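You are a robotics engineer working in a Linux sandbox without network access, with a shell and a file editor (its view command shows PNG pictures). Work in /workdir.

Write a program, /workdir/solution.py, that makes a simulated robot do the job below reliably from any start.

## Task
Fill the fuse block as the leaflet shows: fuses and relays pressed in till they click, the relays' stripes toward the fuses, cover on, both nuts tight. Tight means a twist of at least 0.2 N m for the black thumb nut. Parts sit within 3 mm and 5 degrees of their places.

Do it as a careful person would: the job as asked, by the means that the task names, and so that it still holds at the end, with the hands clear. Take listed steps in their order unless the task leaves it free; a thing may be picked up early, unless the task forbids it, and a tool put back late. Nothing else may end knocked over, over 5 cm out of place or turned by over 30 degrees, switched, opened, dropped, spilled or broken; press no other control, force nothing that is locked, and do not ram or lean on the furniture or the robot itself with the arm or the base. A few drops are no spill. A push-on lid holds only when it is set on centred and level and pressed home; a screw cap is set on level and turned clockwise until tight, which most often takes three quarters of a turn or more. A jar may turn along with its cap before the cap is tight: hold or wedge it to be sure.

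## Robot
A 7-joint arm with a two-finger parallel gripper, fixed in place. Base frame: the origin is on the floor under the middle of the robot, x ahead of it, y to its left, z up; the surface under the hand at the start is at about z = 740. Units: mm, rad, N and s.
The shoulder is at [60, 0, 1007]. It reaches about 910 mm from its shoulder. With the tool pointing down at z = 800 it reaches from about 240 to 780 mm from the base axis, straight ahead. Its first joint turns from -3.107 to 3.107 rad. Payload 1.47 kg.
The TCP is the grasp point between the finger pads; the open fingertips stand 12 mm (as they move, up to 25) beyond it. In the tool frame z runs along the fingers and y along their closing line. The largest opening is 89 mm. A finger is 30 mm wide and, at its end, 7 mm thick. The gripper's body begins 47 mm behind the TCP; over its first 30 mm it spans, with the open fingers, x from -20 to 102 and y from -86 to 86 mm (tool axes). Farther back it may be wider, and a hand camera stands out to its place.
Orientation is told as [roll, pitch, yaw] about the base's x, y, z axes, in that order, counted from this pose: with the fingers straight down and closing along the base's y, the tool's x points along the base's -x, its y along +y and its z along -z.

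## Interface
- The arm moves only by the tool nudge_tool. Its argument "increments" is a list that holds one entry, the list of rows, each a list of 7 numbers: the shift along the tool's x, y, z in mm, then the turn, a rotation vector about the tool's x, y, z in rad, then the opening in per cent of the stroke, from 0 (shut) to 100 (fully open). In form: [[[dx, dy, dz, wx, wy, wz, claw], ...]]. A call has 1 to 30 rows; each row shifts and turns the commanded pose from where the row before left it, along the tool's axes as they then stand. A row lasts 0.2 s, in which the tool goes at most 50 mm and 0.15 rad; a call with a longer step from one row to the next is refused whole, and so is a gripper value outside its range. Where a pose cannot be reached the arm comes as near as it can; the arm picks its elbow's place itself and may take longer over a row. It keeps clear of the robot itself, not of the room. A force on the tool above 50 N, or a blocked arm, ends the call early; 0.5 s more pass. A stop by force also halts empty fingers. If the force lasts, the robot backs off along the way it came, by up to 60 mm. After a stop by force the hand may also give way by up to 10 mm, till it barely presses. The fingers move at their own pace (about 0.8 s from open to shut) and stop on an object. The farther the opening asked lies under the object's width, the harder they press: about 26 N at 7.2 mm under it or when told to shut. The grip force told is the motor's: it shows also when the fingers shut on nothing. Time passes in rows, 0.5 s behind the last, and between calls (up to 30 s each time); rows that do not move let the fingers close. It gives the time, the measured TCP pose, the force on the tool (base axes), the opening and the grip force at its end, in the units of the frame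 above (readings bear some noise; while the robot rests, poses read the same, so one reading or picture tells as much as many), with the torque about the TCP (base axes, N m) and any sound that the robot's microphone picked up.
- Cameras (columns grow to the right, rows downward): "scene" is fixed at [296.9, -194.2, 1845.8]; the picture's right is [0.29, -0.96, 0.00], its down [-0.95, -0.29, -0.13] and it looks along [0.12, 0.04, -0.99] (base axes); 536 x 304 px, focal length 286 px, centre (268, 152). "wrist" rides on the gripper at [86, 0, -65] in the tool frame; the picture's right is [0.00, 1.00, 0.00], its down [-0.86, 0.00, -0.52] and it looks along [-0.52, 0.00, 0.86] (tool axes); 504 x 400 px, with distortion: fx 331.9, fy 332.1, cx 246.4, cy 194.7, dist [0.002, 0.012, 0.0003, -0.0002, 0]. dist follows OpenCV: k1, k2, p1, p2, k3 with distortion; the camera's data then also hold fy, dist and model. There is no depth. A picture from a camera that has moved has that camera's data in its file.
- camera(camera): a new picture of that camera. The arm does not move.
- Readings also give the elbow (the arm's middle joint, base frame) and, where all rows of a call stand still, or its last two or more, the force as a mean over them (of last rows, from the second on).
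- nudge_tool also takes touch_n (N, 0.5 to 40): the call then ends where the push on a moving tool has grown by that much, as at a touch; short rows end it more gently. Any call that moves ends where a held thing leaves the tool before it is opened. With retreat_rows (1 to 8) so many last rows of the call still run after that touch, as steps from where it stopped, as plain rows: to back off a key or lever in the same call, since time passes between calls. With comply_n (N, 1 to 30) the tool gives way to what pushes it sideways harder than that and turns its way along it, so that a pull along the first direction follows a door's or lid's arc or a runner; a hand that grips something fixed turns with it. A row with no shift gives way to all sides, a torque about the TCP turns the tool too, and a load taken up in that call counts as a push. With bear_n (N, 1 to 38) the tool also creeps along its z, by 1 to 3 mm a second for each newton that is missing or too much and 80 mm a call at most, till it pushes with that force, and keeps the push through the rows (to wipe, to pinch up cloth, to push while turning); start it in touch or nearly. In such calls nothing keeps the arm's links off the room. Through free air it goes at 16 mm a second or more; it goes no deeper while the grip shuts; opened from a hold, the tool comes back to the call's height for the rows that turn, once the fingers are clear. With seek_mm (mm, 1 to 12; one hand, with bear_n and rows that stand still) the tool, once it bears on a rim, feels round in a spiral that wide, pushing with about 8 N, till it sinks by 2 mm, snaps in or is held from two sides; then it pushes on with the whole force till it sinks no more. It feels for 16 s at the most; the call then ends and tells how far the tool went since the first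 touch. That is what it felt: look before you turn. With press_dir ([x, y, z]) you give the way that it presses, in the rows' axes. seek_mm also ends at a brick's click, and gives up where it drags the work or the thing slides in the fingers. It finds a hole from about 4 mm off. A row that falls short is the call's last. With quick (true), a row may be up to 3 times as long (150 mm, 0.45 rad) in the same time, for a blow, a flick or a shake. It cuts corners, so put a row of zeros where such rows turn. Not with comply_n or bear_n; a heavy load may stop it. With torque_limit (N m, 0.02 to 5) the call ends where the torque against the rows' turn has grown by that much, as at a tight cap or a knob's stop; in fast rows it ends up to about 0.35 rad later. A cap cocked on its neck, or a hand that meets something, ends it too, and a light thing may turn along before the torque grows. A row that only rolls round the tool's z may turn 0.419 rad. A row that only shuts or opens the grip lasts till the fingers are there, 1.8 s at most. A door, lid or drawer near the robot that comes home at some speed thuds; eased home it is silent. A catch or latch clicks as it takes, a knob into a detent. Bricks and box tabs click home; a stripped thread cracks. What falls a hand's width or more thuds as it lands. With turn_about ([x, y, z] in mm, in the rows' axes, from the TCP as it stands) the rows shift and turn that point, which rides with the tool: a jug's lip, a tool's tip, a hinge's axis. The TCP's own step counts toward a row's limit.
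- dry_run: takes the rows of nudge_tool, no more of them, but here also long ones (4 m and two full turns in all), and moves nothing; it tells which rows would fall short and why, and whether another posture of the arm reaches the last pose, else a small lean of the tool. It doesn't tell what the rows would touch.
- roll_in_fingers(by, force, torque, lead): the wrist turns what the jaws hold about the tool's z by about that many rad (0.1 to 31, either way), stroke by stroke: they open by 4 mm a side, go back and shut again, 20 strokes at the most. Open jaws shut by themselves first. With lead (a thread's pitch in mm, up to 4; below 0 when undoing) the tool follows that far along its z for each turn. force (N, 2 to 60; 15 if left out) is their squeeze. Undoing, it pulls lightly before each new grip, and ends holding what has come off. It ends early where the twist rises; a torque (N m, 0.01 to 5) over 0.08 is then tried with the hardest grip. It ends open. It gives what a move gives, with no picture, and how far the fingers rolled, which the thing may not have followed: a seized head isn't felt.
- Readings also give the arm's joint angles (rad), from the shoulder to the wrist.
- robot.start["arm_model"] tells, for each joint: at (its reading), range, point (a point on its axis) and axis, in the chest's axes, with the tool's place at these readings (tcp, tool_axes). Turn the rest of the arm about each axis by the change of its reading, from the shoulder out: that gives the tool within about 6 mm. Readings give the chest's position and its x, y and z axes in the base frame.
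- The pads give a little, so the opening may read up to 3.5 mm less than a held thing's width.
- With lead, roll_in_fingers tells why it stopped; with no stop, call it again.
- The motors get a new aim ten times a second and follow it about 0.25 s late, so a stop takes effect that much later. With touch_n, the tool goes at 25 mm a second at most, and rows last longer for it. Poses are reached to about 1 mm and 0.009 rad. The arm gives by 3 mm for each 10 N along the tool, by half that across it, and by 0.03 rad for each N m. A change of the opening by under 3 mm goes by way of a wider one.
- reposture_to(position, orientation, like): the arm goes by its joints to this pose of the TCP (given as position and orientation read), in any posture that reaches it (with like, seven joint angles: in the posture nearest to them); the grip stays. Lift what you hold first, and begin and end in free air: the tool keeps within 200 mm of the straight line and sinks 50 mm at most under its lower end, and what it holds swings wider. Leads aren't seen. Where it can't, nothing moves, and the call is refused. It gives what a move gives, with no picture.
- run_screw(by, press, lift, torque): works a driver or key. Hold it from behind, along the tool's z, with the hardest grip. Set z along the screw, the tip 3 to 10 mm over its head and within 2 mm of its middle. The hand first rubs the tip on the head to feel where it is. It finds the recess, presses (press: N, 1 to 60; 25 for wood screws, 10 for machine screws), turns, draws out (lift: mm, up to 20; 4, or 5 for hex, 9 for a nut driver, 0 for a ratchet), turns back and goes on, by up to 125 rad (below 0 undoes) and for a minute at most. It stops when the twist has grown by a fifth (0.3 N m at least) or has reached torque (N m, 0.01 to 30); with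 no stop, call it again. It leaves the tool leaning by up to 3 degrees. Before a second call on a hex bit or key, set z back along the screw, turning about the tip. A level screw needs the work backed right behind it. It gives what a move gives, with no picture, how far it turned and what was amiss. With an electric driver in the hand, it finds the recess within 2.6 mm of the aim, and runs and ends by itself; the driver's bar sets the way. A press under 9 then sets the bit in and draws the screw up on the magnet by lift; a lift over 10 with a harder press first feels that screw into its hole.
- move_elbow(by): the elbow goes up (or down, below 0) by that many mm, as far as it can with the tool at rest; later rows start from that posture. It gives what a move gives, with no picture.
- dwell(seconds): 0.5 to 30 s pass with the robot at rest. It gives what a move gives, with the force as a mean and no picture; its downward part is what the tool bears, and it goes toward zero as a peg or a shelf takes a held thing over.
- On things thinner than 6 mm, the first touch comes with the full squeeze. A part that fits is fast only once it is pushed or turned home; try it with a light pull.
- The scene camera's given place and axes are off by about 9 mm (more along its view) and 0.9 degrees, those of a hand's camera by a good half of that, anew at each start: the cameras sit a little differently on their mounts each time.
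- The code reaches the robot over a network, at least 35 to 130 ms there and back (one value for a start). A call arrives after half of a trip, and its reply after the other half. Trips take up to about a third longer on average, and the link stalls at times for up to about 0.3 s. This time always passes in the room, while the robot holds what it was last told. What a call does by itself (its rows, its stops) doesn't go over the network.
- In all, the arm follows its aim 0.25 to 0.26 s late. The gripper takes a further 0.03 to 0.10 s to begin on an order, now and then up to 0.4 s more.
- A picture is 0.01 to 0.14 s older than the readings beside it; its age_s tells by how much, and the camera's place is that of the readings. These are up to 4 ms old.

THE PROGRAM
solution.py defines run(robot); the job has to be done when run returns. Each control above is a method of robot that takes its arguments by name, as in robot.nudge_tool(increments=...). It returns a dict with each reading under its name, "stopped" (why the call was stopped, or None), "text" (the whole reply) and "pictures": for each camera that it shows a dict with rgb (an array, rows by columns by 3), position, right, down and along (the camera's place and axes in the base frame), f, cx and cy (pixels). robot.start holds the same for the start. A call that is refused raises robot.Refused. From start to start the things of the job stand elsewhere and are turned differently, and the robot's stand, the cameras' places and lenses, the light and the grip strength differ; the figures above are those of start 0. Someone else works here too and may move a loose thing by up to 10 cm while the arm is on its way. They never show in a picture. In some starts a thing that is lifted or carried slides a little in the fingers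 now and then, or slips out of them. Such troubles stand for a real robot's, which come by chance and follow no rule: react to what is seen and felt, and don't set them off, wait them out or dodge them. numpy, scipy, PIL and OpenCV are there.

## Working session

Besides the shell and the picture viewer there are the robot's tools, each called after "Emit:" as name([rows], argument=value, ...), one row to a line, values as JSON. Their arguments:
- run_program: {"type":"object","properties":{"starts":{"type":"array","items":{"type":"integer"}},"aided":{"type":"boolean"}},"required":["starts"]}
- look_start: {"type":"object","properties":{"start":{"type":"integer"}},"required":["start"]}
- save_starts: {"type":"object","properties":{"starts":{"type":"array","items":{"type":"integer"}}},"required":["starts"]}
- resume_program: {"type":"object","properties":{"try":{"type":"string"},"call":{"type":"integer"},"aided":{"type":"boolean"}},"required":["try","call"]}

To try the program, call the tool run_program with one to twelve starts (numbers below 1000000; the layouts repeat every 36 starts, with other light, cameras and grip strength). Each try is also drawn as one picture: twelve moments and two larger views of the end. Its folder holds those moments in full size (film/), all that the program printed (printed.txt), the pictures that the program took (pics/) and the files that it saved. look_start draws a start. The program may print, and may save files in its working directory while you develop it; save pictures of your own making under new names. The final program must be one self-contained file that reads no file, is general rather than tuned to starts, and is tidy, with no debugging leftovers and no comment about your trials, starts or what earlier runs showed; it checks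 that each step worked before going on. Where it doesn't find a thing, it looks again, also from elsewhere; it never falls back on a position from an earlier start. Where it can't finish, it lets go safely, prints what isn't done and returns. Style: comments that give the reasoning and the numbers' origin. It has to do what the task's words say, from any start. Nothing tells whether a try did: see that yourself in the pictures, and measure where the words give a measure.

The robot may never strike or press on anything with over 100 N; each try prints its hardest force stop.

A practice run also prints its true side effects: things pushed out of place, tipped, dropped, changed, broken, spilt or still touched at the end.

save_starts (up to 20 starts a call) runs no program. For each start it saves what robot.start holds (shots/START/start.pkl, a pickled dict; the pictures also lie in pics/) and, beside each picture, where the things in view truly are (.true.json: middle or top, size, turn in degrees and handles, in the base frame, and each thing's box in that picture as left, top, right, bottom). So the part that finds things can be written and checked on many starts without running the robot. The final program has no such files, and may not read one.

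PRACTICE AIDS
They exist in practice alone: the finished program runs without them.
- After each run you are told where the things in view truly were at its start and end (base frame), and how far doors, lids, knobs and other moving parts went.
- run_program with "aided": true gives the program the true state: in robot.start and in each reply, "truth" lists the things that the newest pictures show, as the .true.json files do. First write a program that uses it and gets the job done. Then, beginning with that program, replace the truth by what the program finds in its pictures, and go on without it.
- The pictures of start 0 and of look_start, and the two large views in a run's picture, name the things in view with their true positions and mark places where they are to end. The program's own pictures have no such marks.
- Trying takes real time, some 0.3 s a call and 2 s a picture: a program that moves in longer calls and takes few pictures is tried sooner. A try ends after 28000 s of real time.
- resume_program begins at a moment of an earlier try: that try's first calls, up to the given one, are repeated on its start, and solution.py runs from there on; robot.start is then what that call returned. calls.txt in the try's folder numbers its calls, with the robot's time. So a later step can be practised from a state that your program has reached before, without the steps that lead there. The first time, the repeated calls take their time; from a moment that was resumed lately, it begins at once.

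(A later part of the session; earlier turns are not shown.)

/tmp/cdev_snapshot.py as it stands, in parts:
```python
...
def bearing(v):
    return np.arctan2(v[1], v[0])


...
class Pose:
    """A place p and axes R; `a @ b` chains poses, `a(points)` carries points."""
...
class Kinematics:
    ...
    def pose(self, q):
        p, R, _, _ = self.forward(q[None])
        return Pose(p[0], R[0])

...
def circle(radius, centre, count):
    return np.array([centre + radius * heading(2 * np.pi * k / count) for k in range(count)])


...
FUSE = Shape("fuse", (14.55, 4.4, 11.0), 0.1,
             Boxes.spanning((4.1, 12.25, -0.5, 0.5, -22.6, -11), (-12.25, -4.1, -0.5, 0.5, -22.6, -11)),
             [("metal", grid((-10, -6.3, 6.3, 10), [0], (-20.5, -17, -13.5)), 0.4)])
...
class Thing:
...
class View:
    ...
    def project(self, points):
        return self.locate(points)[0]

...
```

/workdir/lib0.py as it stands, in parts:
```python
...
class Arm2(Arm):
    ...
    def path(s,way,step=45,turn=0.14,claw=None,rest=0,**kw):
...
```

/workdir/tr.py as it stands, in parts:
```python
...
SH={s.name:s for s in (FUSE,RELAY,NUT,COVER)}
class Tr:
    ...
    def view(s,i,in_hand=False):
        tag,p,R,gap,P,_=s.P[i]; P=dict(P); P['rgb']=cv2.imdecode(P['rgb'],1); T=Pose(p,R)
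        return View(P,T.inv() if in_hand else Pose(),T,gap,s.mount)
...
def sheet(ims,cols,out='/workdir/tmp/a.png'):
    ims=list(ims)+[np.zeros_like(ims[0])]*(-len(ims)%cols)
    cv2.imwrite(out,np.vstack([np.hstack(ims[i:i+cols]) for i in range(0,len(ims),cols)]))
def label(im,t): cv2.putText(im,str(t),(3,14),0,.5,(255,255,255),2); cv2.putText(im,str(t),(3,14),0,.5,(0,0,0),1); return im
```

```bash
cd /workdir; cat tr.py; cat src/54_find.py
```

```text
# reading traces
import os, pickle, numpy as np, cv2
from cdev import *
SH={s.name:s for s in (FUSE,RELAY,NUT,COVER)}
class Tr:
    def __init__(s,run):
        s.P,s.E=pickle.load(open(f'/workdir/runs/{run}/trace.pkl','rb')); s.k=int(run.split('start')[1].split('_')[0]); s.mount=Pose(*s.E[-1][1]['mount'])
        f=f'/workdir/runs/{run}/start.pkl'; s.start=pickle.load(open(f if os.path.exists(f) else f'/workdir/shots/{s.k%36}/start.pkl','rb'))
    def view(s,i,in_hand=False):
        tag,p,R,gap,P,_=s.P[i]; P=dict(P); P['rgb']=cv2.imdecode(P['rgb'],1); T=Pose(p,R)
        return View(P,T.inv() if in_hand else Pose(),T,gap,s.mount)
    def bench(s,st):
        b=Bench(Kinematics(s.start).shoulder)
        b.table=st['table']; b.mount=Pose(*st['mount']); b.fixtures={BLOCK:Pose(*st['fix'][0]),HOLDER:Pose(*st['fix'][1])}
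        b.furniture=Boxes(*st['fur']); b.palette=Palette(100/st['gain']); b.bare=[e for e in s.E if e[0]=='survey'][0][2]
        for sh,paint,p,R,f in st['things']:
            t=Thing(SH[sh],paint,Pose(p,R)); t.fitted=f; b.things.append(t)
        return b
    def sights(s): return [e for e in s.E if e[0]=='sight']
def sheet(ims,cols,out='/workdir/tmp/a.png'):
    ims=list(ims)+[np.zeros_like(ims[0])]*(-len(ims)%cols)
    cv2.imwrite(out,np.vstack([np.hstack(ims[i:i+cols]) for i in range(0,len(ims),cols)]))
def label(im,t): cv2.putText(im,str(t),(3,14),0,.5,(255,255,255),2); cv2.putText(im,str(t),(3,14),0,.5,(0,0,0),1); return im
# ---------------------------------------------------------------- finding the loose things

CUBE_TURNS = Rotation.create_group("O").as_matrix()  # the 24 ways to lay a box


def support(shape, paint, p, R, clues):
    """How well each of many poses fits the colours: their sum, in which a view that shows
    the whole body in its paint counts about 1, and the number of views that show the body."""
    marks = [(paint, shape.core, 1.0), *shape.marks]
    points = np.concatenate([mark[1] for mark in marks]) @ R.transpose(0, 2, 1) + p[:, None]
    cuts = np.cumsum([len(mark[1]) for mark in marks])[:-1]
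    faces = 2 / shape.half / (1 / shape.half).sum()  # the faces' areas against the mean silhouette
    total, shown = np.zeros(len(p)), np.zeros(len(p))
    for clue in clues:
        bins, seen = (np.split(a, cuts, axis=1) for a in clue.read(points))
        eye = ((clue.view.eye - p)[:, None] @ R)[:, 0]
        odds = clue.odds[paint][bins[0]]
        for (tone, places, weight), own, free in zip(shape.marks, bins[1:], seen[1:]):
            odds = np.maximum(odds, 0.6 * clue.odds[tone][bins[0]] - 0.3)  # a mark may be in front of the body
            enter, leave = shape.body.passage(0, places, eye[:, None] - places)
            # Seen against the body, a mark only counts as far as it differs from the paint.
            telling = clue.odds[tone][own] - (enter < leave) * np.maximum(clue.odds[paint][own], 0)
            total += weight * (np.maximum(telling, -1) * (free & ((enter > leave) | (leave < 0)))).mean(1)
        # Of two poses that stay inside the paint, the one that covers more of it is the likelier.
        total += (odds * seen[0]).mean(1) * (1 if shape.turned else np.abs(unit(eye)) @ faces)
        shown += seen[0].mean(1)
    return total, shown


class Ground:
    """What a loose thing can lie on: the table, the fixtures and what is fitted. Legs may stand in the openings."""

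    def __init__(self, bench):
        def relief(boxes):
            return Relief(boxes, bench.table - 1, bench.fixtures[BLOCK].p, 450, 1)

        solid = bench.solid()
        holes = sum((fixture.holes.at(pose) for fixture, pose in bench.fixtures.items()), Boxes())
        self.top, self.firm = relief(solid.grown(-1)), relief(solid.grown(-2))
        self.firm.z[relief(holes.grown(2.5)).z > bench.table] = bench.table - 1

    def doubt(self, shape, p, R):
        """How much it speaks against each pose that it reaches into the ground or floats above it."""
        core, corners = (points @ R.transpose(0, 2, 1) + p[:, None] for points in (shape.core, shape.corners))
        buried = (core[..., 2] < self.firm.under(core)).mean(1)
        sunk = np.clip((self.firm.under(corners) - corners[..., 2]).max(1), 0, 12)
        floating = np.clip((corners[..., 2] - self.top.under(corners)).min(1), 0, 12)
        return buried + 0.03 * sunk + 0.01 * sunk ** 2 + 0.004 * floating


def merit(shape, paint, p, R, clues, ground):
    return support(shape, paint, p, R, clues)[0] - len(clues) * ground.doubt(shape, p, R)


def best_pose(shape, paint, near, clues, ground, level, random):
    """A random search for the pose of most merit, `level` on the ground or anyhow. Each way
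    to lie first finds its own place; then the better ones breed, by ever smaller steps."""
    turns = np.eye(3)[None] if shape is COVER or shape is NUT and level else CUBE_TURNS
    count = 144 if level else 480
    R = turns[np.arange(count) % len(turns)]
    R = rot(np.outer(np.linspace(0, np.pi, count), EZ) + (not level) * random.normal(0, 0.3, (count, 3))) @ R
    p, merits = np.tile(near, (count, 1)), np.full(count, -np.inf)
    new_p, new_R = p.copy(), R.copy()
    for step, spread in enumerate(np.geomspace(6, 0.4, 20 if level else 30)):
        if level:
            new_p[:, 2] = ground.top.under(new_p) + 1 - (shape.corners @ new_R[:, 2].T).min(0)
        new = merit(shape, paint, new_p, new_R, clues, ground)
        better = new > merits
        p[better], R[better], merits[better] = new_p[better], new_R[better], new[better]
        if step > 6:
            order = np.argsort(-merits)
            best, worst = order[random.integers(0, int(count * spread / 12) + 2, count // 3)], order[-(count // 3):]
            p[worst], R[worst], merits[worst] = p[best], R[best], merits[best]
        shifts, twists = random.normal(0, spread, (2, count, 3)) * (random.random((2, count, 1)) < 0.75)
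        new_p = p + 0.7 * shifts
        new_R = rot(1.3 * twists * (EZ if level else 1) / np.abs(shape.corners).max()) @ R
        if step > 6:
            new_R[::4] = new_R[::4] @ turns[random.integers(0, len(turns), count // 4)]
    return Pose(p[merits.argmax()], R[merits.argmax()])


def fit_edges(shape, pose, sights, slack, reaches=(2.5, 1.5, 1.0)):
    """Moves a shape till its edges lie on the pictures' edges. sights: views, each with a test of which
    points it shows; slack: how far each coordinate may plausibly go (mm, in the outer axes; turns at
    20 mm); reaches: how far to look for an edge (mm). Returns the pose and the share of edges met."""
    def placed(x):
        return pose.nudged(x * slack / (1, 1, 1, 20, 20, 20))

    def misses(x, marks):
        at = placed(x)
        return np.concatenate([((view.project(at(points)) - pixels) * normals).sum(1) * weights
                               for view, points, pixels, normals, weights in marks] + [0.5 * x])

    x = np.zeros(6)
    for reach in reaches:
        at, marks, count = placed(x), [], 0
        for view, shows in sights:
            points, tangents, outward, weights = shape.outline(at.inv()(view.eye))
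            scale = view.focal[0] / np.linalg.norm(view.eye - at.p)
            pixels, normals, strength = view.find_edges(at(points), tangents @ at.R.T, outward @ at.R.T,
                                                        max(1.5, reach * scale))
            shown = shows(at(points))
            good = shown & (strength > 7)
            count += shown.sum()
            marks.append((view, points[good], pixels[good], normals[good], weights[good]))
        fit = least_squares(misses, x, args=(marks,), loss="cauchy", f_scale=0.5, xtol=1e-4, ftol=1e-4)
        x = fit.x
    return placed(x), (np.abs(fit.fun[:-6]) < 0.9).sum() / max(count, 1)


def levelled(R):
    """The nearest way to lie with one axis plumb, and the angle to it."""
    k = np.abs(R[2]).argmax()
    turn = np.cross(R[:, k] * np.sign(R[2, k]), EZ)
    return rot(unit(turn) * np.arcsin(np.linalg.norm(turn))) @ R, np.arcsin(np.linalg.norm(turn))


class Finder:
    """Reads a few views together, and brings the bench's list of things up to date."""

    def __init__(self, views, bench):
        self.bench, self.random = bench, np.random.default_rng(len(views))
        self.clues = [Clues(view, bench) for view in views]
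        self.ground = Ground(bench)

    def facing(self, point):
        """The views that show a place, nearest first."""
        around = point + grid((-10, 10), (-10, 10), (0, 8))
        clues = [clue for clue in self.clues if clue.read(around)[1].mean() > 0.2]
        return sorted(clues, key=lambda clue: np.linalg.norm(clue.view.eye - point))[:7]

    def judge(self, thing):
        """The mean support that a thing has, and from how many views."""
        total, shown = support(thing.shape, thing.paint, *stacked([thing.pose]), self.facing(thing.pose.p))
        return total[0] / max(shown[0], 0.1), shown[0]

    def misses(self, thing):
        """Whether the views show that a thing is gone. Its support is then near -1; glare only takes it to 0."""
        backing, shown = self.judge(thing)
        return shown > 0.7 and backing < -0.2

    def sharpen(self, thing, clues):
        """Fits a thing to the edges. It is taken to lie level if that fits about as well."""
        shape, table = thing.shape, self.bench.table
        sights = [(clue.view, lambda points, clue=clue: clue.read(points)[1]) for clue in clues]
        lean = 3.0 * (shape in (FUSE, RELAY) or thing.pose.R[2, 2] < 0.999)
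        thing.pose, thing.grade = fit_edges(shape, thing.pose, sights, np.array([2, 2, 2, lean, lean, 3]))
        R, angle = levelled(thing.pose.R)
        height = thing.pose.p[2] + (shape.corners @ R[2]).min() - table
        resting = abs(height) < 1.5
        alone = resting and self.bench.obstacles().distance(thing.pose(shape.corners)).min() > 8  # nothing to lean on
        if angle < 0.12 + 0.25 * alone:
            pose, grade = fit_edges(shape, Pose(thing.pose.p - resting * height * EZ, R), sights,
                                    np.array([2, 2, 0 if resting else 2, 0, 0, 3]), (1.0,))
            if grade > thing.grade - 0.05 - 0.2 * alone or angle < 0.04:
                thing.pose, thing.grade = pose, grade
        if shape is not COVER:  # the edges alone don't tell which way round it is
            R = thing.pose.R @ CUBE_TURNS[np.abs(np.abs(CUBE_TURNS) @ shape.half - shape.half).max(1) < 1]
            thing.pose.R = R[merit(shape, thing.paint, np.tile(thing.pose.p, (len(R), 1)), R, clues, self.ground).argmax()]

    def explain(self, shape, paint, near, tries, guess=None):
        """The thing of this kind that fits best at a place, or None. True fits meet
        0.7 or more of the edges, false ones 0.6 at most or they lack the colour."""
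        clues, found = self.facing(near), []
        for attempt in range(-(guess is not None), tries):
            if len(clues) < 2:
                break
            thing = Thing(shape, paint, guess if attempt < 0 else best_pose(
                shape, paint, near, clues, self.ground, attempt == 0, self.random))
            # Less colour will do for a thing that is where it was expected, if its edges fit well.
            least = 0.1 if attempt < 0 else 0.3
            if self.judge(thing)[0] < least - 0.05:
                if attempt > 0:
                    break
                continue
            self.sharpen(thing, clues)
            # White in the shade passes for black in glare: of the paints that the shape comes in, the best one counts.
            thing.paint = max((rival for of, rival in KIT if of is shape),
                              key=lambda rival: self.judge(Thing(shape, rival, thing.pose)))
            backing, shown = self.judge(thing)
            if thing.grade > 0.55 and backing > least and thing.grade + 0.5 * backing > 0.95 and shown > 1.3 + 0.4 * (len(self.clues) > 4):
                found.append((thing.grade + 0.5 * backing, thing))
                if thing.grade > 0.78:
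                    break
        return max(found, key=lambda entry: entry[0], default=(0, None))[1]

    def votes(self, cells, tones):
        """For each tone, how far the views agree on it at each cell."""
        sums, count = np.zeros((len(tones),) + cells.shape[:-1]), 0
        for clue in self.clues:
            bins, seen = clue.read(cells)
            count = count + seen
            for tone, total in zip(tones, sums):
                total[seen] += clue.odds[tone][bins[seen]]
        return np.where(count > 1, sums / (count + 0.3), -0.3)

    def seeds(self, cells):
        """For each paint, the middles of small patches of it, best first."""
        seeds, paints = {}, {paint for _, paint in KIT}
        for paint, vote in zip(paints, self.votes(cells, paints)):
            near, wide = gaussian_filter(vote, (1, 1, 0)), gaussian_filter(vote, (6, 6, 0))
            score = near - 0.7 * wide
            peak = (near > 0.1) & (near > wide + 0.4) & (score == maximum_filter(score, (7, 7, 13)))
            seeds[paint] = cells[peak][np.argsort(-score[peak])]
        return seeds

    def fallen_cover(self):
        """Over the grey block its handle does not stand out: there the cover is known by its two eyelets."""
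        cells = self.bench.cells(self.bench.fixtures[BLOCK].p, (160, 260), np.arange(12, 100, 4), 3)
        brass = gaussian_filter(self.votes(cells, ["brass"])[0], (1.5, 1.5, 0))
        peak = (brass > -0.5) & (brass == maximum_filter(brass, 7))
        found = []
        for a, b in itertools.combinations(cells[peak][np.argsort(-brass[peak])][:12], 2):
            if abs(np.linalg.norm(b - a) - np.ptp(EYELETS[:, 0])) < 5:
                yaw = bearing(b - a)
                for roll in (0, 0.2, -0.2, 0.4, -0.4):
                    R = turn_between(heading(yaw), unit(b - a)) @ rot(yaw * EZ) @ rot(roll * EX)
                    guess = Pose((a + b) / 2 - R @ EYELETS.mean(0), R)
                    found.append(self.explain(COVER, "grey", guess.p, 0, guess))
        return max(filter(None, found), key=lambda thing: thing.grade, default=None)

    def bare(self, middle, reach):
        """The places with plain mat for 40 mm all round."""
        cells = self.bench.cells(middle, reach, [0], 8.0)[:, :, 0]
        mat = self.votes(cells, ["mat"])[0] > 0.4
        return cells[distance_transform_edt(np.pad(mat, 1))[1:-1, 1:-1] >= 5]

    def claim(self, thing):
        for clue in self.clues:
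            clue.set_aside(thing)

    def update(self, middle, reach, focus=None):
        """Forgets the things that are no longer where they were, fits the one in `focus` anew and
        searches a rectangle of the table for others. Returns the things that were placed now."""
        bench, fresh = self.bench, []
        for thing in [thing for thing in bench.things if thing is not focus]:
            if not thing.fitted and self.misses(thing):
                bench.things.remove(thing)
            else:
                self.claim(thing)

        def add(thing):
            if thing:
                fresh.append(thing)
                bench.things.append(thing)
                self.claim(thing)

        if focus:
            bench.things = [thing for thing in bench.things if thing is not focus]
            add(self.explain(*focus.kind, focus.pose.p, 4, focus.pose))
        cells = bench.cells(middle, reach, (5, 14, 25, 37, 50, 64, 78))
        seeds = self.seeds(cells)
        for kind, count in KIT.items():  # large things first, so that no small one is seen in them
            for seed in seeds[kind[1]]:
                short = len(bench.loose(kind, fitted=True)) < count
                if self.votes(seed + grid((-3, 3), (-3, 3), [0]), [kind[1]]).mean() > 0:
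                    add(self.explain(*kind, seed, 4 if short else 1))
            if kind[0] is COVER and not bench.loose(kind, fitted=True):
                add(self.fallen_cover())
        for kind, count in KIT.items():  # one too many: the one that was not seen now has been moved here
            for thing in sorted(bench.loose(kind), key=lambda thing: thing.grade if thing in fresh else 0.75):
                if len(bench.loose(kind, fitted=True)) > count:
                    bench.things.remove(thing)
        return [thing for thing in fresh if thing in bench.things]
```

```bash
cd /workdir; cat src/40_see.py src/50_fix.py src/52_paint.py
```

```text
# ---------------------------------------------------------------- pictures

class View:
    """A picture of the hand camera with the pose it was taken from; `frame` carries the base frame to the one in use."""

    def __init__(self, picture, frame, tool, gap, mount):
        self.focal = np.array([picture["f"], picture.get("fy", picture["f"])])
        self.centre = np.array([picture["cx"], picture["cy"]])
        lens = np.r_[np.c_[np.diag(self.focal), self.centre], [EZ]]
        maps = cv2.initUndistortRectifyMap(lens, np.array(picture.get("dist", np.zeros(5)), float), None, lens,
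                                           picture["rgb"].shape[1::-1], cv2.CV_32FC1)
        self.rgb = cv2.remap(picture["rgb"], *maps, cv2.INTER_CUBIC, borderMode=cv2.BORDER_REPLICATE)
        axes = np.transpose([picture["right"], picture["down"], picture["along"]])
        self.told = frame @ Pose(picture["position"], Rotation.from_matrix(axes).as_matrix())
        self.fingers = finger_boxes(gap).at(frame @ tool)
        self.remount(mount)

    def remount(self, mount):
        """mount: the camera's true pose in the frame that the robot tells."""
        self.camera = self.told @ mount
        self.eye = self.camera.p

    def image(self):
        return self.rgb.astype(np.float32)

    @property
    def light(self):
        return np.log(self.image.mean(2) + 12)

    @property
    def tint(self):
        """Red and blue against green: shade hardly alters them."""
        logs = np.log(self.image + 12)
        return logs[..., ::2] - logs[..., 1:2]

    def clear(self):
        """1 where neither the picture's border nor a finger is in the way."""
        layer = 1 - self.cover(self.fingers.grown(1.5))
        layer[:3] = layer[-3:] = layer[:, :3] = layer[:, -3:] = 0
        return layer

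    def locate(self, points):
        """The points' pixels and their depths."""
        v = (points - self.eye) @ self.camera.R
        return v[..., :2] / np.maximum(v[..., 2:], 1.0) * self.focal + self.centre, v[..., 2]

    def project(self, points):
        return self.locate(points)[0]

    def rays(self, pixels):
        return (pixels - self.centre) / self.focal @ self.camera.R[:, :2].T + self.camera.R[:, 2]

    def on_plane(self, pixel, z):
        """Where the ray through a pixel meets the level z."""
        ray = self.rays(pixel)
        return self.eye + ray * (z - self.eye[2]) / min(ray[2], -1e-3)

    def depth_of(self, boxes):
        """A layer with the depth of the nearest box, infinite where there is none."""
        layer = np.full(self.rgb.shape[:2], np.inf, np.float32)
        for k in range(len(boxes)):
            rows, columns = np.nonzero(self.cover(boxes[[k]]))
            enter, _ = boxes.passage(k, self.eye, self.rays(np.c_[columns, rows]))
            layer[rows, columns] = np.minimum(layer[rows, columns], enter)
        return layer

    def from_above(self, layer, frame, half, cell=1.0):
        """The layer as laid on the plane of `frame`, rows along its x and columns along
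        its y, and which of those cells the picture shows."""
        x, y = np.meshgrid(*[np.arange(-(h // cell), h // cell + 1) * cell for h in half], indexing="ij")
        pixels = self.project(frame(np.stack([x, y, 0 * x], -1)))
        return self.sample(layer, pixels), self.sample(self.clear, pixels) > 0.99

    def cover(self, boxes):
        """A layer that is 1 where the boxes appear."""
        layer = np.zeros(self.rgb.shape[:2], np.float32)
        for pixels, depths in zip(*self.locate(boxes.corners())):
            if depths.max() > 20:
                hull = cv2.convexHull(np.rint(8 * np.clip(pixels, -3e4, 3e4)).astype(np.int32))
                cv2.fillConvexPoly(layer, hull, 1.0, cv2.LINE_8, 3)
        return layer

    def framed(self, pixels, border=3):
        size = np.array(self.rgb.shape[1::-1])
        return ((pixels > border) & (pixels < size - 1 - border)).all(-1)

    @staticmethod
    def sample(layer, pixels):
        """Bilinear values of a picture layer at pixels of any shape."""
        flat_pixels = pixels.reshape(-1, 2).astype(np.float32)
        count = len(flat_pixels)
        padded = np.zeros((count // 1000 + 1, 1000, 2), np.float32)  # remap takes no long rows
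        padded.reshape(-1, 2)[:count] = flat_pixels
        values = cv2.remap(layer, padded, None, cv2.INTER_LINEAR, borderMode=cv2.BORDER_REPLICATE)
        return values.reshape((-1,) + layer.shape[2:])[:count].reshape(pixels.shape[:-1] + layer.shape[2:])

    def find_edges(self, points, tangents, outward, reach, layer=None):
        """Looks up to `reach` pixels to either side of model edges for the picture's
        own. With a layer, for the place where that falls going outward; else for the
        sharpest change of colour. Returns edge pixels, their normals and strengths."""
        at = self.project(points)
        along = unit(self.project(points + 0.5 * tangents) - at)
        normal = along[:, ::-1] * (1, -1)
        normal *= np.where(((self.project(points + 0.5 * outward) - at) * normal).sum(1) < 0, -1, 1)[:, None]
        steps = np.arange(-reach - 1.5, reach + 1.6, 0.5)
        line = at[:, None] + steps[:, None] * normal[:, None]
        profile = sum(self.sample(self.image if layer is None else layer, line + s * along[:, None])
                      for s in (-1.2, 0, 1.2)) / 3
        slope = profile[:, :-4] - profile[:, 4:]
        slope = np.linalg.norm(slope, axis=2) if layer is None else np.maximum(slope, 0)
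        steps = steps[2:-2]
        peak = (slope[:, 1:-1] >= slope[:, :-2]) & (slope[:, 1:-1] > slope[:, 2:])
        liking = slope[:, 1:-1] * peak * np.exp(-0.7 * (steps[1:-1] / reach) ** 2)
        k, rows = liking.argmax(1) + 1, np.arange(len(at))
        a, b, c = slope[rows, k - 1], slope[rows, k], slope[rows, k + 1]
        offset = steps[k] + 0.25 * np.clip((a - c) / np.minimum(a - 2 * b + c, -1e-6), -1, 1)
        return at + offset[:, None] * normal, normal, b * (liking.max(1) > 0) * self.framed(at)


def slide_between(first, now, boxes):
    """By how many rows of pixels the thing in the boxes has gone down between two views, if clearly at all.
    Its edges are compared, since its shading changes as the hand turns. A slide toward the fingertips
    shows as a rise; only in a leaning hand can its weight take it a few rows down."""
    def edges(view):
        logs = cv2.GaussianBlur(np.log(view.image + 20), (0, 0), 0.8)
        return np.sqrt(np.linalg.norm(cv2.Sobel(logs, cv2.CV_32F, 0, 1), axis=2))

    rows, columns = np.nonzero(cv2.dilate(first.cover(boxes), np.ones((5, 1), np.uint8)) * first.clear)
    before, after = edges(first)[rows, columns], edges(now)
    scores = {shift: np.corrcoef(before, after[np.clip(rows + shift, 0, len(after) - 1), columns])[0, 1]
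              for shift in range(-30, 10)}
    best = max(scores, key=scores.get)
    return best if abs(best) > 2 and scores[best] > max(0.35, scores[0] + 0.08) else 0


def correlation(patch, template):
    """Normalised correlation; the floor under the spread keeps blank areas from matching."""
    even = np.full(template.shape, 1 / template.size, np.float32)
    mean, square, product = (cv2.matchTemplate(a, b, cv2.TM_CCORR) for a, b in (
        (patch, even), (patch ** 2, even), (patch, even * (template - template.mean()) / template.std())))
    return product / np.sqrt(np.abs(square - mean ** 2) + 0.02 ** 2)


def match(patch, template, frame, cell, turns, halves=False):
    """Where a template fits best in a patch from View.from_above: (correlation, pose).
    With `halves` the worse half counts, so that one row of openings alone is no match."""
    patch, template = (patch - np.median(patch)).astype(np.float32), template.astype(np.float32)
    middle, half = (np.array(patch.shape) - 1) / 2, np.array(template.shape) // 2
    found = []
    for turn in turns:
        warp = cv2.getRotationMatrix2D(middle[::-1].tolist(), -np.degrees(turn), 1)
        turned = cv2.warpAffine(patch, warp, patch.shape[::-1], borderMode=cv2.BORDER_REPLICATE)
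        if halves:
            cut = half[0]
            score = np.minimum(correlation(turned[:-cut - 1], template[:cut]), correlation(turned[cut:], template[cut:]))
        else:
            score = correlation(turned, template)
        at = np.unravel_index(score.argmax(), score.shape)
        found.append((score[at], frame @ flat(0, 0, 0, turn) @ Pose((*((at + half - middle) * cell), 0))))
    return max(found, key=lambda entry: entry[0])


# ---------------------------------------------------------------- finding the block and the holder

def match_fixture(fixture, view, frame, reach, turns, cell):
    patch, seen = view.from_above(view.light, frame, np.add(reach, fixture.half), cell)
    if seen.mean() < 0.1:
        return 0.0, frame
    patch = np.where(seen, patch, np.median(patch[seen]))
    # Opening wipes out the white lettering, closing then fills the openings in:
    # the difference keeps them alone, free of grain and shade.
    letters, widest = (np.ones((2 * int(size / cell / 2) + 1,) * 2, np.uint8)
                       for size in (6, fixture.openings[:, 2:4].min(1).max() + 8))
    face = cv2.morphologyEx(cv2.morphologyEx(patch, cv2.MORPH_OPEN, letters), cv2.MORPH_CLOSE, widest)
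    return match(np.clip(patch - face, -0.8, 0), fixture.template(cell), frame, cell, turns, halves=True)


def match_near(fixture, view, pose, reach, turns=(-3, -2, -1, 0, 1, 2, 3)):
    """The best match round a pose, also at other heights: a camera that sits 9 mm off along its view
    sees the pattern 4 % too large or too small, which is more than a slot's width."""
    return max((match_fixture(fixture, view, pose.shifted(rise * EZ), reach, np.radians(turns), 1.2) for rise in (-9, 0, 9)),
               key=lambda entry: entry[0])


def on_level(view, pose, z):
    return Pose(view.on_plane(view.project(pose.p), z), pose.R)


def search_fixture(fixture, view, table):
    """Looks for a fixture anywhere in an overview, turned any way."""
    z = table + fixture.height
    frame = Pose(view.on_plane(view.centre, z))
    _, pose = match_fixture(fixture, view, frame, 420 - np.array(fixture.half), np.radians(np.arange(0, 360, 3)), 2.5)
    score, pose = match_near(fixture, view, pose, 65)
    return score, on_level(view, pose, z)


def confirm_fixture(fixture, pose, views):
    """From afar a row of openings may have been matched a step off, or end for end: close views vote on it."""
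    matches = [match_near(fixture, view, pose, 65, (-1.5, 0, 1.5, 180)) for view in views]
    scores = np.array([score for score, _ in matches])
    poses = [on_level(view, matched, pose.p[2]) for view, (_, matched) in zip(views, matches)]
    places = stacked(poses)[0]
    votes = (np.linalg.norm(places - places[:, None], axis=2) < 20) @ scores
    return poses[np.argmax(votes + 0.01 * scores)]


def calibrate(views, poses):
    """Solves for the camera's seat on the hand together with the fixtures' poses: with
    the wrong seat, views from different sides disagree. Returns the seat, the poses,
    the table's height and the median miss in pixels."""
    fixtures = list(poses)

    def unpack(x):
        mount = Pose(x[:3], rot(x[3:6] / 300))
        for view in views:
            view.remount(mount)
        return mount, {f: flat(*(poses[f].p + [*x[7 + 3 * k:9 + 3 * k], x[6]]),
                               bearing(poses[f].R[:, 0]) + x[9 + 3 * k] / 100) for k, f in enumerate(fixtures)}

    def misses(x, marks):
        placed = unpack(x)[1]
        return np.concatenate([((view.project(placed[f](points)) - pixels) * normals).sum(1)
                               for view, f, points, pixels, normals in marks] + [x / 20])

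    x = np.zeros(7 + 3 * len(fixtures))
    for reach in (None, 2.5, 1.5):  # first the whole pattern, then each rim by itself
        marks = []
        for (f, pose), view in itertools.product(unpack(x)[1].items(), views):
            points, tangents, inward = f.rims()
            shown = view.sample(view.clear, view.project(pose(points))) > 0.99
            if reach is None and shown.mean() > 0.7:
                score, matched = match_near(f, view, pose, 20)
                if score > 0.45:
                    some = points[shown][::8]
                    marks += [(view, f, some, view.project(matched(some)), way) for way in np.eye(2)]
            elif reach and shown.any():
                pixels, normals, strength = view.find_edges(pose(points), tangents @ pose.R.T, inward @ pose.R.T,
                                                            reach, view.image.mean(2))
                good = shown & (strength > 10)
                marks.append((view, f, points[good], pixels[good], normals[good]))
        fit = least_squares(misses, x, args=(marks,), loss="cauchy", f_scale=0.5 if reach else 2.0)
        x = fit.x
    mount, placed = unpack(x)
    return mount, placed, placed[BLOCK].p[2] - BLOCK.height, np.median(np.abs(fit.fun))


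def mat_tint(views, block, table):
    """The mat's colour: it is most of what lies round the block."""
    patches = [view.from_above(view.tint, Pose([*block.p[:2], table]), (300, 300), 6) for view in views]
    return np.median(np.concatenate([patch[seen] for patch, seen in patches]), 0)


def find_leaflet(views, block, table):
    """The leaflet's A-frame (420 wide, 193 deep, 265 high) and the wall that it stands
    before, as boxes. It is found by its front foot: bright card with mat on three sides."""
    frame, mat = Pose([*block((200, 0, 0))[:2], table], block.R), mat_tint(views, block, table)
    total, count = 0.0, 0.0
    for view in views:
        card = np.clip(2 * np.linalg.norm(view.tint - mat, axis=2) / np.linalg.norm(mat) - 0.5, 0, 1)
        patch, seen = view.from_above((card * (view.light > np.median(view.light))).astype(np.float32), frame, (220, 520), 2)
        total, count = total + patch * seen, count + seen
    template = np.zeros((25, 241), np.float32)
    template[12:, 15:-15] = 1
    score, foot = match(total / np.maximum(count, 1), template, frame, 2, np.radians(np.arange(-30, 31)))
    if score < 0.6:  # the foot itself correlates by 0.9
        raise Trouble("the leaflet was not found")
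    slope = np.arctan2(193 / 2, 265)
    card = Boxes([(50, 0, 132)], [(4, 213, 142)], rot(slope * EY)[None])
    return (card + Boxes.spanning((96, 200, -213, 213, 0, 268), (230, 330, -900, 900, 0, 1200))).at(foot)


def block_grey(views, block):
    """The colour of the block's top in this light; the margins beside the pockets are bare."""
    points = block([(x, y, 0) for x in (-47, 47) for y in range(-100, 101, 10)])
    seen = [view.sample(view.image, view.project(points))[view.sample(view.clear, view.project(points)) > 0.99]
            for view in views]
    return np.median(np.concatenate(seen), 0)


# ---------------------------------------------------------------- colours

# Each surface in shade, in plain light, lit by the mat and in glare, with the block's top as (100, 100, 100).
TONES = {
    "green": [(13, 38, 23), (48, 114, 63), (52, 82, 62), (115, 152, 115)],
    "yellow": [(75, 62, 10), (200, 162, 22), (82, 82, 55), (190, 172, 110)],
    "red": [(60, 17, 15), (162, 42, 35), (65, 48, 46), (168, 100, 92)],
    "orange": [(75, 36, 16), (198, 92, 28), (75, 58, 47), (192, 128, 95)],
    "blue": [(10, 21, 35), (38, 72, 135), (48, 64, 82), (100, 114, 155)],
    "black": [(9, 12, 12), (26, 26, 25), (40, 48, 47), (94, 92, 90)],
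    "white": [(70, 76, 70), (105, 108, 98), (178, 173, 159), (224, 222, 207)],
    "grey": [(36, 41, 41), (55, 56, 55), (108, 107, 108)],
    "brass": [(120, 95, 40), (205, 160, 55), (235, 225, 150), (225, 222, 200)],
    "metal": [(40, 43, 40), (155, 152, 142), (245, 243, 233)],
    "mat": [(44, 60, 56), (70, 96, 91), (86, 116, 111), (114, 140, 133)],
    "wood": [(62, 52, 36), (150, 115, 70), (175, 142, 100)],
    "housing": [(9, 11, 11), (22, 25, 25), (50, 54, 53), (115, 115, 115)],
    "clamp": [(25, 35, 44), (57, 70, 85), (108, 112, 118)],
}
PAINTS = ("green", "yellow", "red", "orange", "blue", "black", "white")


class Palette:
    """Tells how much a pixel's colour speaks for a paint, from -1 to 1."""

    BINS = (64, 64, 28)

    def __init__(self, grey):
        self.gain = (100 / grey).astype(np.float32)
        often = {name: self.spread(tones) for name, tones in TONES.items()}
        # On the holder, a part's sides are lit by the wood and mirror some of it.
        warmed, wood = dict(often), np.array(TONES["wood"][1])
        for name in PAINTS:
            _, plain, _, glare = np.array(TONES[name])
            side = plain * (0.3, 0.29, 0.23) + 0.11 * wood
            warmed[name] = self.spread([0.65 * side, side, side + 0.12 * wood, plain, glare])
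        # What else a pixel may show depends on what stands behind: mat, block or holder.
        grounds = [0.5 * often["mat"], 0.2 * often["mat"] + often["housing"] + often["metal"] + 0.3 * often["clamp"],
                   0.2 * often["mat"] + often["wood"]]
        loose = 0.1 * sum(often[name] for name in PAINTS)
        self.odds = {name: np.concatenate([(own[name] - ground - loose - 1e-6) / (own[name] + ground + loose + 3e-6)
                                           for own, ground in zip((often, often, warmed), grounds)])
                     for name in TONES}
        self.odds["mat"] = np.tile(2 * often["mat"] / (often["mat"] + loose + 1e-5) - 1, 3)

    def spread(self, tones):
        """How often mixtures of the tones fall into each bin."""
        random = np.random.default_rng(0)
        mixed = random.dirichlet([0.4] * len(tones), 40000) @ np.array(tones) * random.lognormal(0, 0.1, (40000, 1))
        counts = np.bincount(self.bins(mixed), minlength=np.prod(self.BINS)).reshape(self.BINS)
        return gaussian_filter(counts / 40000, (0.9, 0.9, 0.6)).ravel().astype(np.float32)

    def bins(self, rgb):
        """Two axes of colour, scaled by the strongest channel, and one of brightness."""
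        r, g, b = np.moveaxis(rgb, -1, 0)
        scale = 40 / (np.maximum(np.maximum(r, g), b) + 10)
        axes = (r - (g + b) / 2) * scale + 30, 0.866 * (g - b) * scale + 30, 8 * np.log((r + g + b + 30) / 30)
        return np.ravel_multi_index([axis.astype(int) for axis in axes], self.BINS, mode="clip")


class Clues:
    """A view read for loose things, given what is known to be there."""

    def __init__(self, view, bench):
        self.view, self.odds = view, bench.palette.odds
        block, holder = (view.depth_of(f.boxes.at(pose).grown(0.7)) for f, pose in bench.fixtures.items())
        ground = np.where(holder < block, 2, block < np.inf)
        colours = cv2.GaussianBlur(view.image, (0, 0), 0.6) * bench.palette.gain
        self.bins = (bench.palette.bins(colours) + ground * np.prod(Palette.BINS)).astype(np.int32)
        self.depth = np.minimum(block, holder)
        self.open = view.clear > 0.5
        self.open &= view.cover(bench.furniture[:2].grown(3)) == 0  # the leaflet shows pictures of the parts

    def set_aside(self, thing):
        """Leaves out the pixels that a known thing accounts for. Another may have fallen onto a fitted one."""
        boxes = thing.boxes.grown(0.7)
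        own = self.view.cover(boxes) > 0
        if thing.fitted:
            self.depth = np.minimum(self.depth, self.view.depth_of(boxes))
            own &= self.odds[thing.paint][self.bins] > -0.5
        self.open &= ~own

    def read(self, points):
        """The colour bins at the points, and which of the points are in plain sight."""
        pixels, depth = self.view.locate(points)
        rows, columns = (np.clip(pixels[..., k] + 0.5, 0, self.bins.shape[1 - k] - 1).astype(int) for k in (1, 0))
        return self.bins[rows, columns], self.open[rows, columns] & (depth < self.depth[rows, columns] + 1)
```

```bash
cd /workdir; cat tmp/sub.py; cat tmp/rp.py
```

```text
def sub(f,a,b):
    f='/workdir/src/'+[n for n in __import__('os').listdir('/workdir/src') if n.startswith(str(f))][0] if isinstance(f,int) else f
    s=open(f).read(); assert s.count(a)==1,(f,a,s.count(a)); open(f,'w').write(s.replace(a,b))
import sys; sys.path.insert(0,'/workdir'); sys.path.insert(0,'/workdir/tmp')
from pl2 import *
def at_plan(run,i):
    T=Tr(run); e=[e for e in T.E if e[0]=='plan'][i]; b=T.bench(e[1]); f=Fake(T.k%36,cdev); f.start=dict(T.start)
    th=min(b.things,key=lambda t:np.linalg.norm(t.pose.p-e[2][2]))
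    return T,b,Planner(Pilot(Arm(f),b),b),th,e[1]['n']
```

```bash
cd /workdir; cat > tmp/v1.py <<'E'
import sys; sys.path.insert(0,'/workdir')
from tr import *
np.set_printoptions(suppress=True,precision=1)
ims=[]
for run,pics,near in (('036_start124',(59,60,61,62,63),(615,58)),('036_start108',(101,102,103,104,105),(476,-266))):
    T=Tr(run)
    e=[e for e in T.E if e[0]=='plan' and e[1]['n']==pics[2]][0]; th=Thing(SH[e[2][0]],e[2][1],Pose(e[2][2],e[2][3]))
    print(th.pose.p, 'legs',np.degrees(bearing(-th.pose.R[:,2])))
    for i in pics:
        v=T.view(i); c=v.project(th.pose.p); im=cv2.getRectSubPix(v.rgb,(84,84),tuple(map(float,c))); im=cv2.resize(im,None,fx=3,fy=3,interpolation=cv2.INTER_CUBIC)[...,::-1].copy()
        for p in v.project(th.pose(FUSE.corners)): cv2.circle(im,tuple(np.int32((p-c+42)*3)),1,(255,0,255),-1)
        ims.append(label(im,i))
        t=min(T.P[i][5],key=lambda t:np.linalg.norm(np.array(t['centre'])[:2]-near)); print(i,{k:t[k] for k in t if k not in('box','handles','size')})
sheet(ims,5)
E
python tmp/v1.py
```

```text
[614.5  58.  744.7] legs -51.13504026928864
59 {'name': 'yellow blade fuse', 'centre': [618.0, 53.0, 744.0], 'yaw': 68.0, 'tilt': 90, 'foot_top_z': [740.0, 749.0]}
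60 {'name': 'yellow blade fuse', 'centre': [618.0, 53.0, 744.0], 'yaw': 68.0, 'tilt': 90, 'foot_top_z': [740.0, 749.0]}
61 {'name': 'yellow blade fuse', 'centre': [618.0, 53.0, 744.0], 'yaw': 68.0, 'tilt': 90, 'foot_top_z': [740.0, 749.0]}
62 {'name': 'yellow blade fuse', 'centre': [623.0, 56.0, 744.0], 'yaw': 129.0, 'tilt': 90, 'foot_top_z': [740.0, 749.0]}
63 {'name': 'yellow blade fuse', 'centre': [623.0, 56.0, 744.0], 'yaw': 129.0, 'tilt': 90, 'foot_top_z': [740.0, 749.0]}
[ 475.9 -266.1  745. ] legs -147.63953937745825
101 {'name': 'blue blade fuse', 'centre': [471.0, -268.0, 744.0], 'yaw': 32.0, 'tilt': 90, 'foot_top_z': [740.0, 749.0]}
102 {'name': 'blue blade fuse', 'centre': [471.0, -268.0, 744.0], 'yaw': 32.0, 'tilt': 90, 'foot_top_z': [740.0, 749.0]}
103 {'name': 'blue blade fuse', 'centre': [471.0, -268.0, 744.0], 'yaw': 32.0, 'tilt': 90, 'foot_top_z': [740.0, 749.0]}
104 {'name': 'blue blade fuse', 'centre': [471.0, -268.0, 744.0], 'yaw': 32.0, 'tilt': 90, 'foot_top_z': [740.0, 749.0]}
105 {'name': 'blue blade fuse', 'centre': [471.0, -268.0, 744.0], 'yaw': 32.0, 'tilt': 90, 'foot_top_z': [740.0, 749.0]}
```

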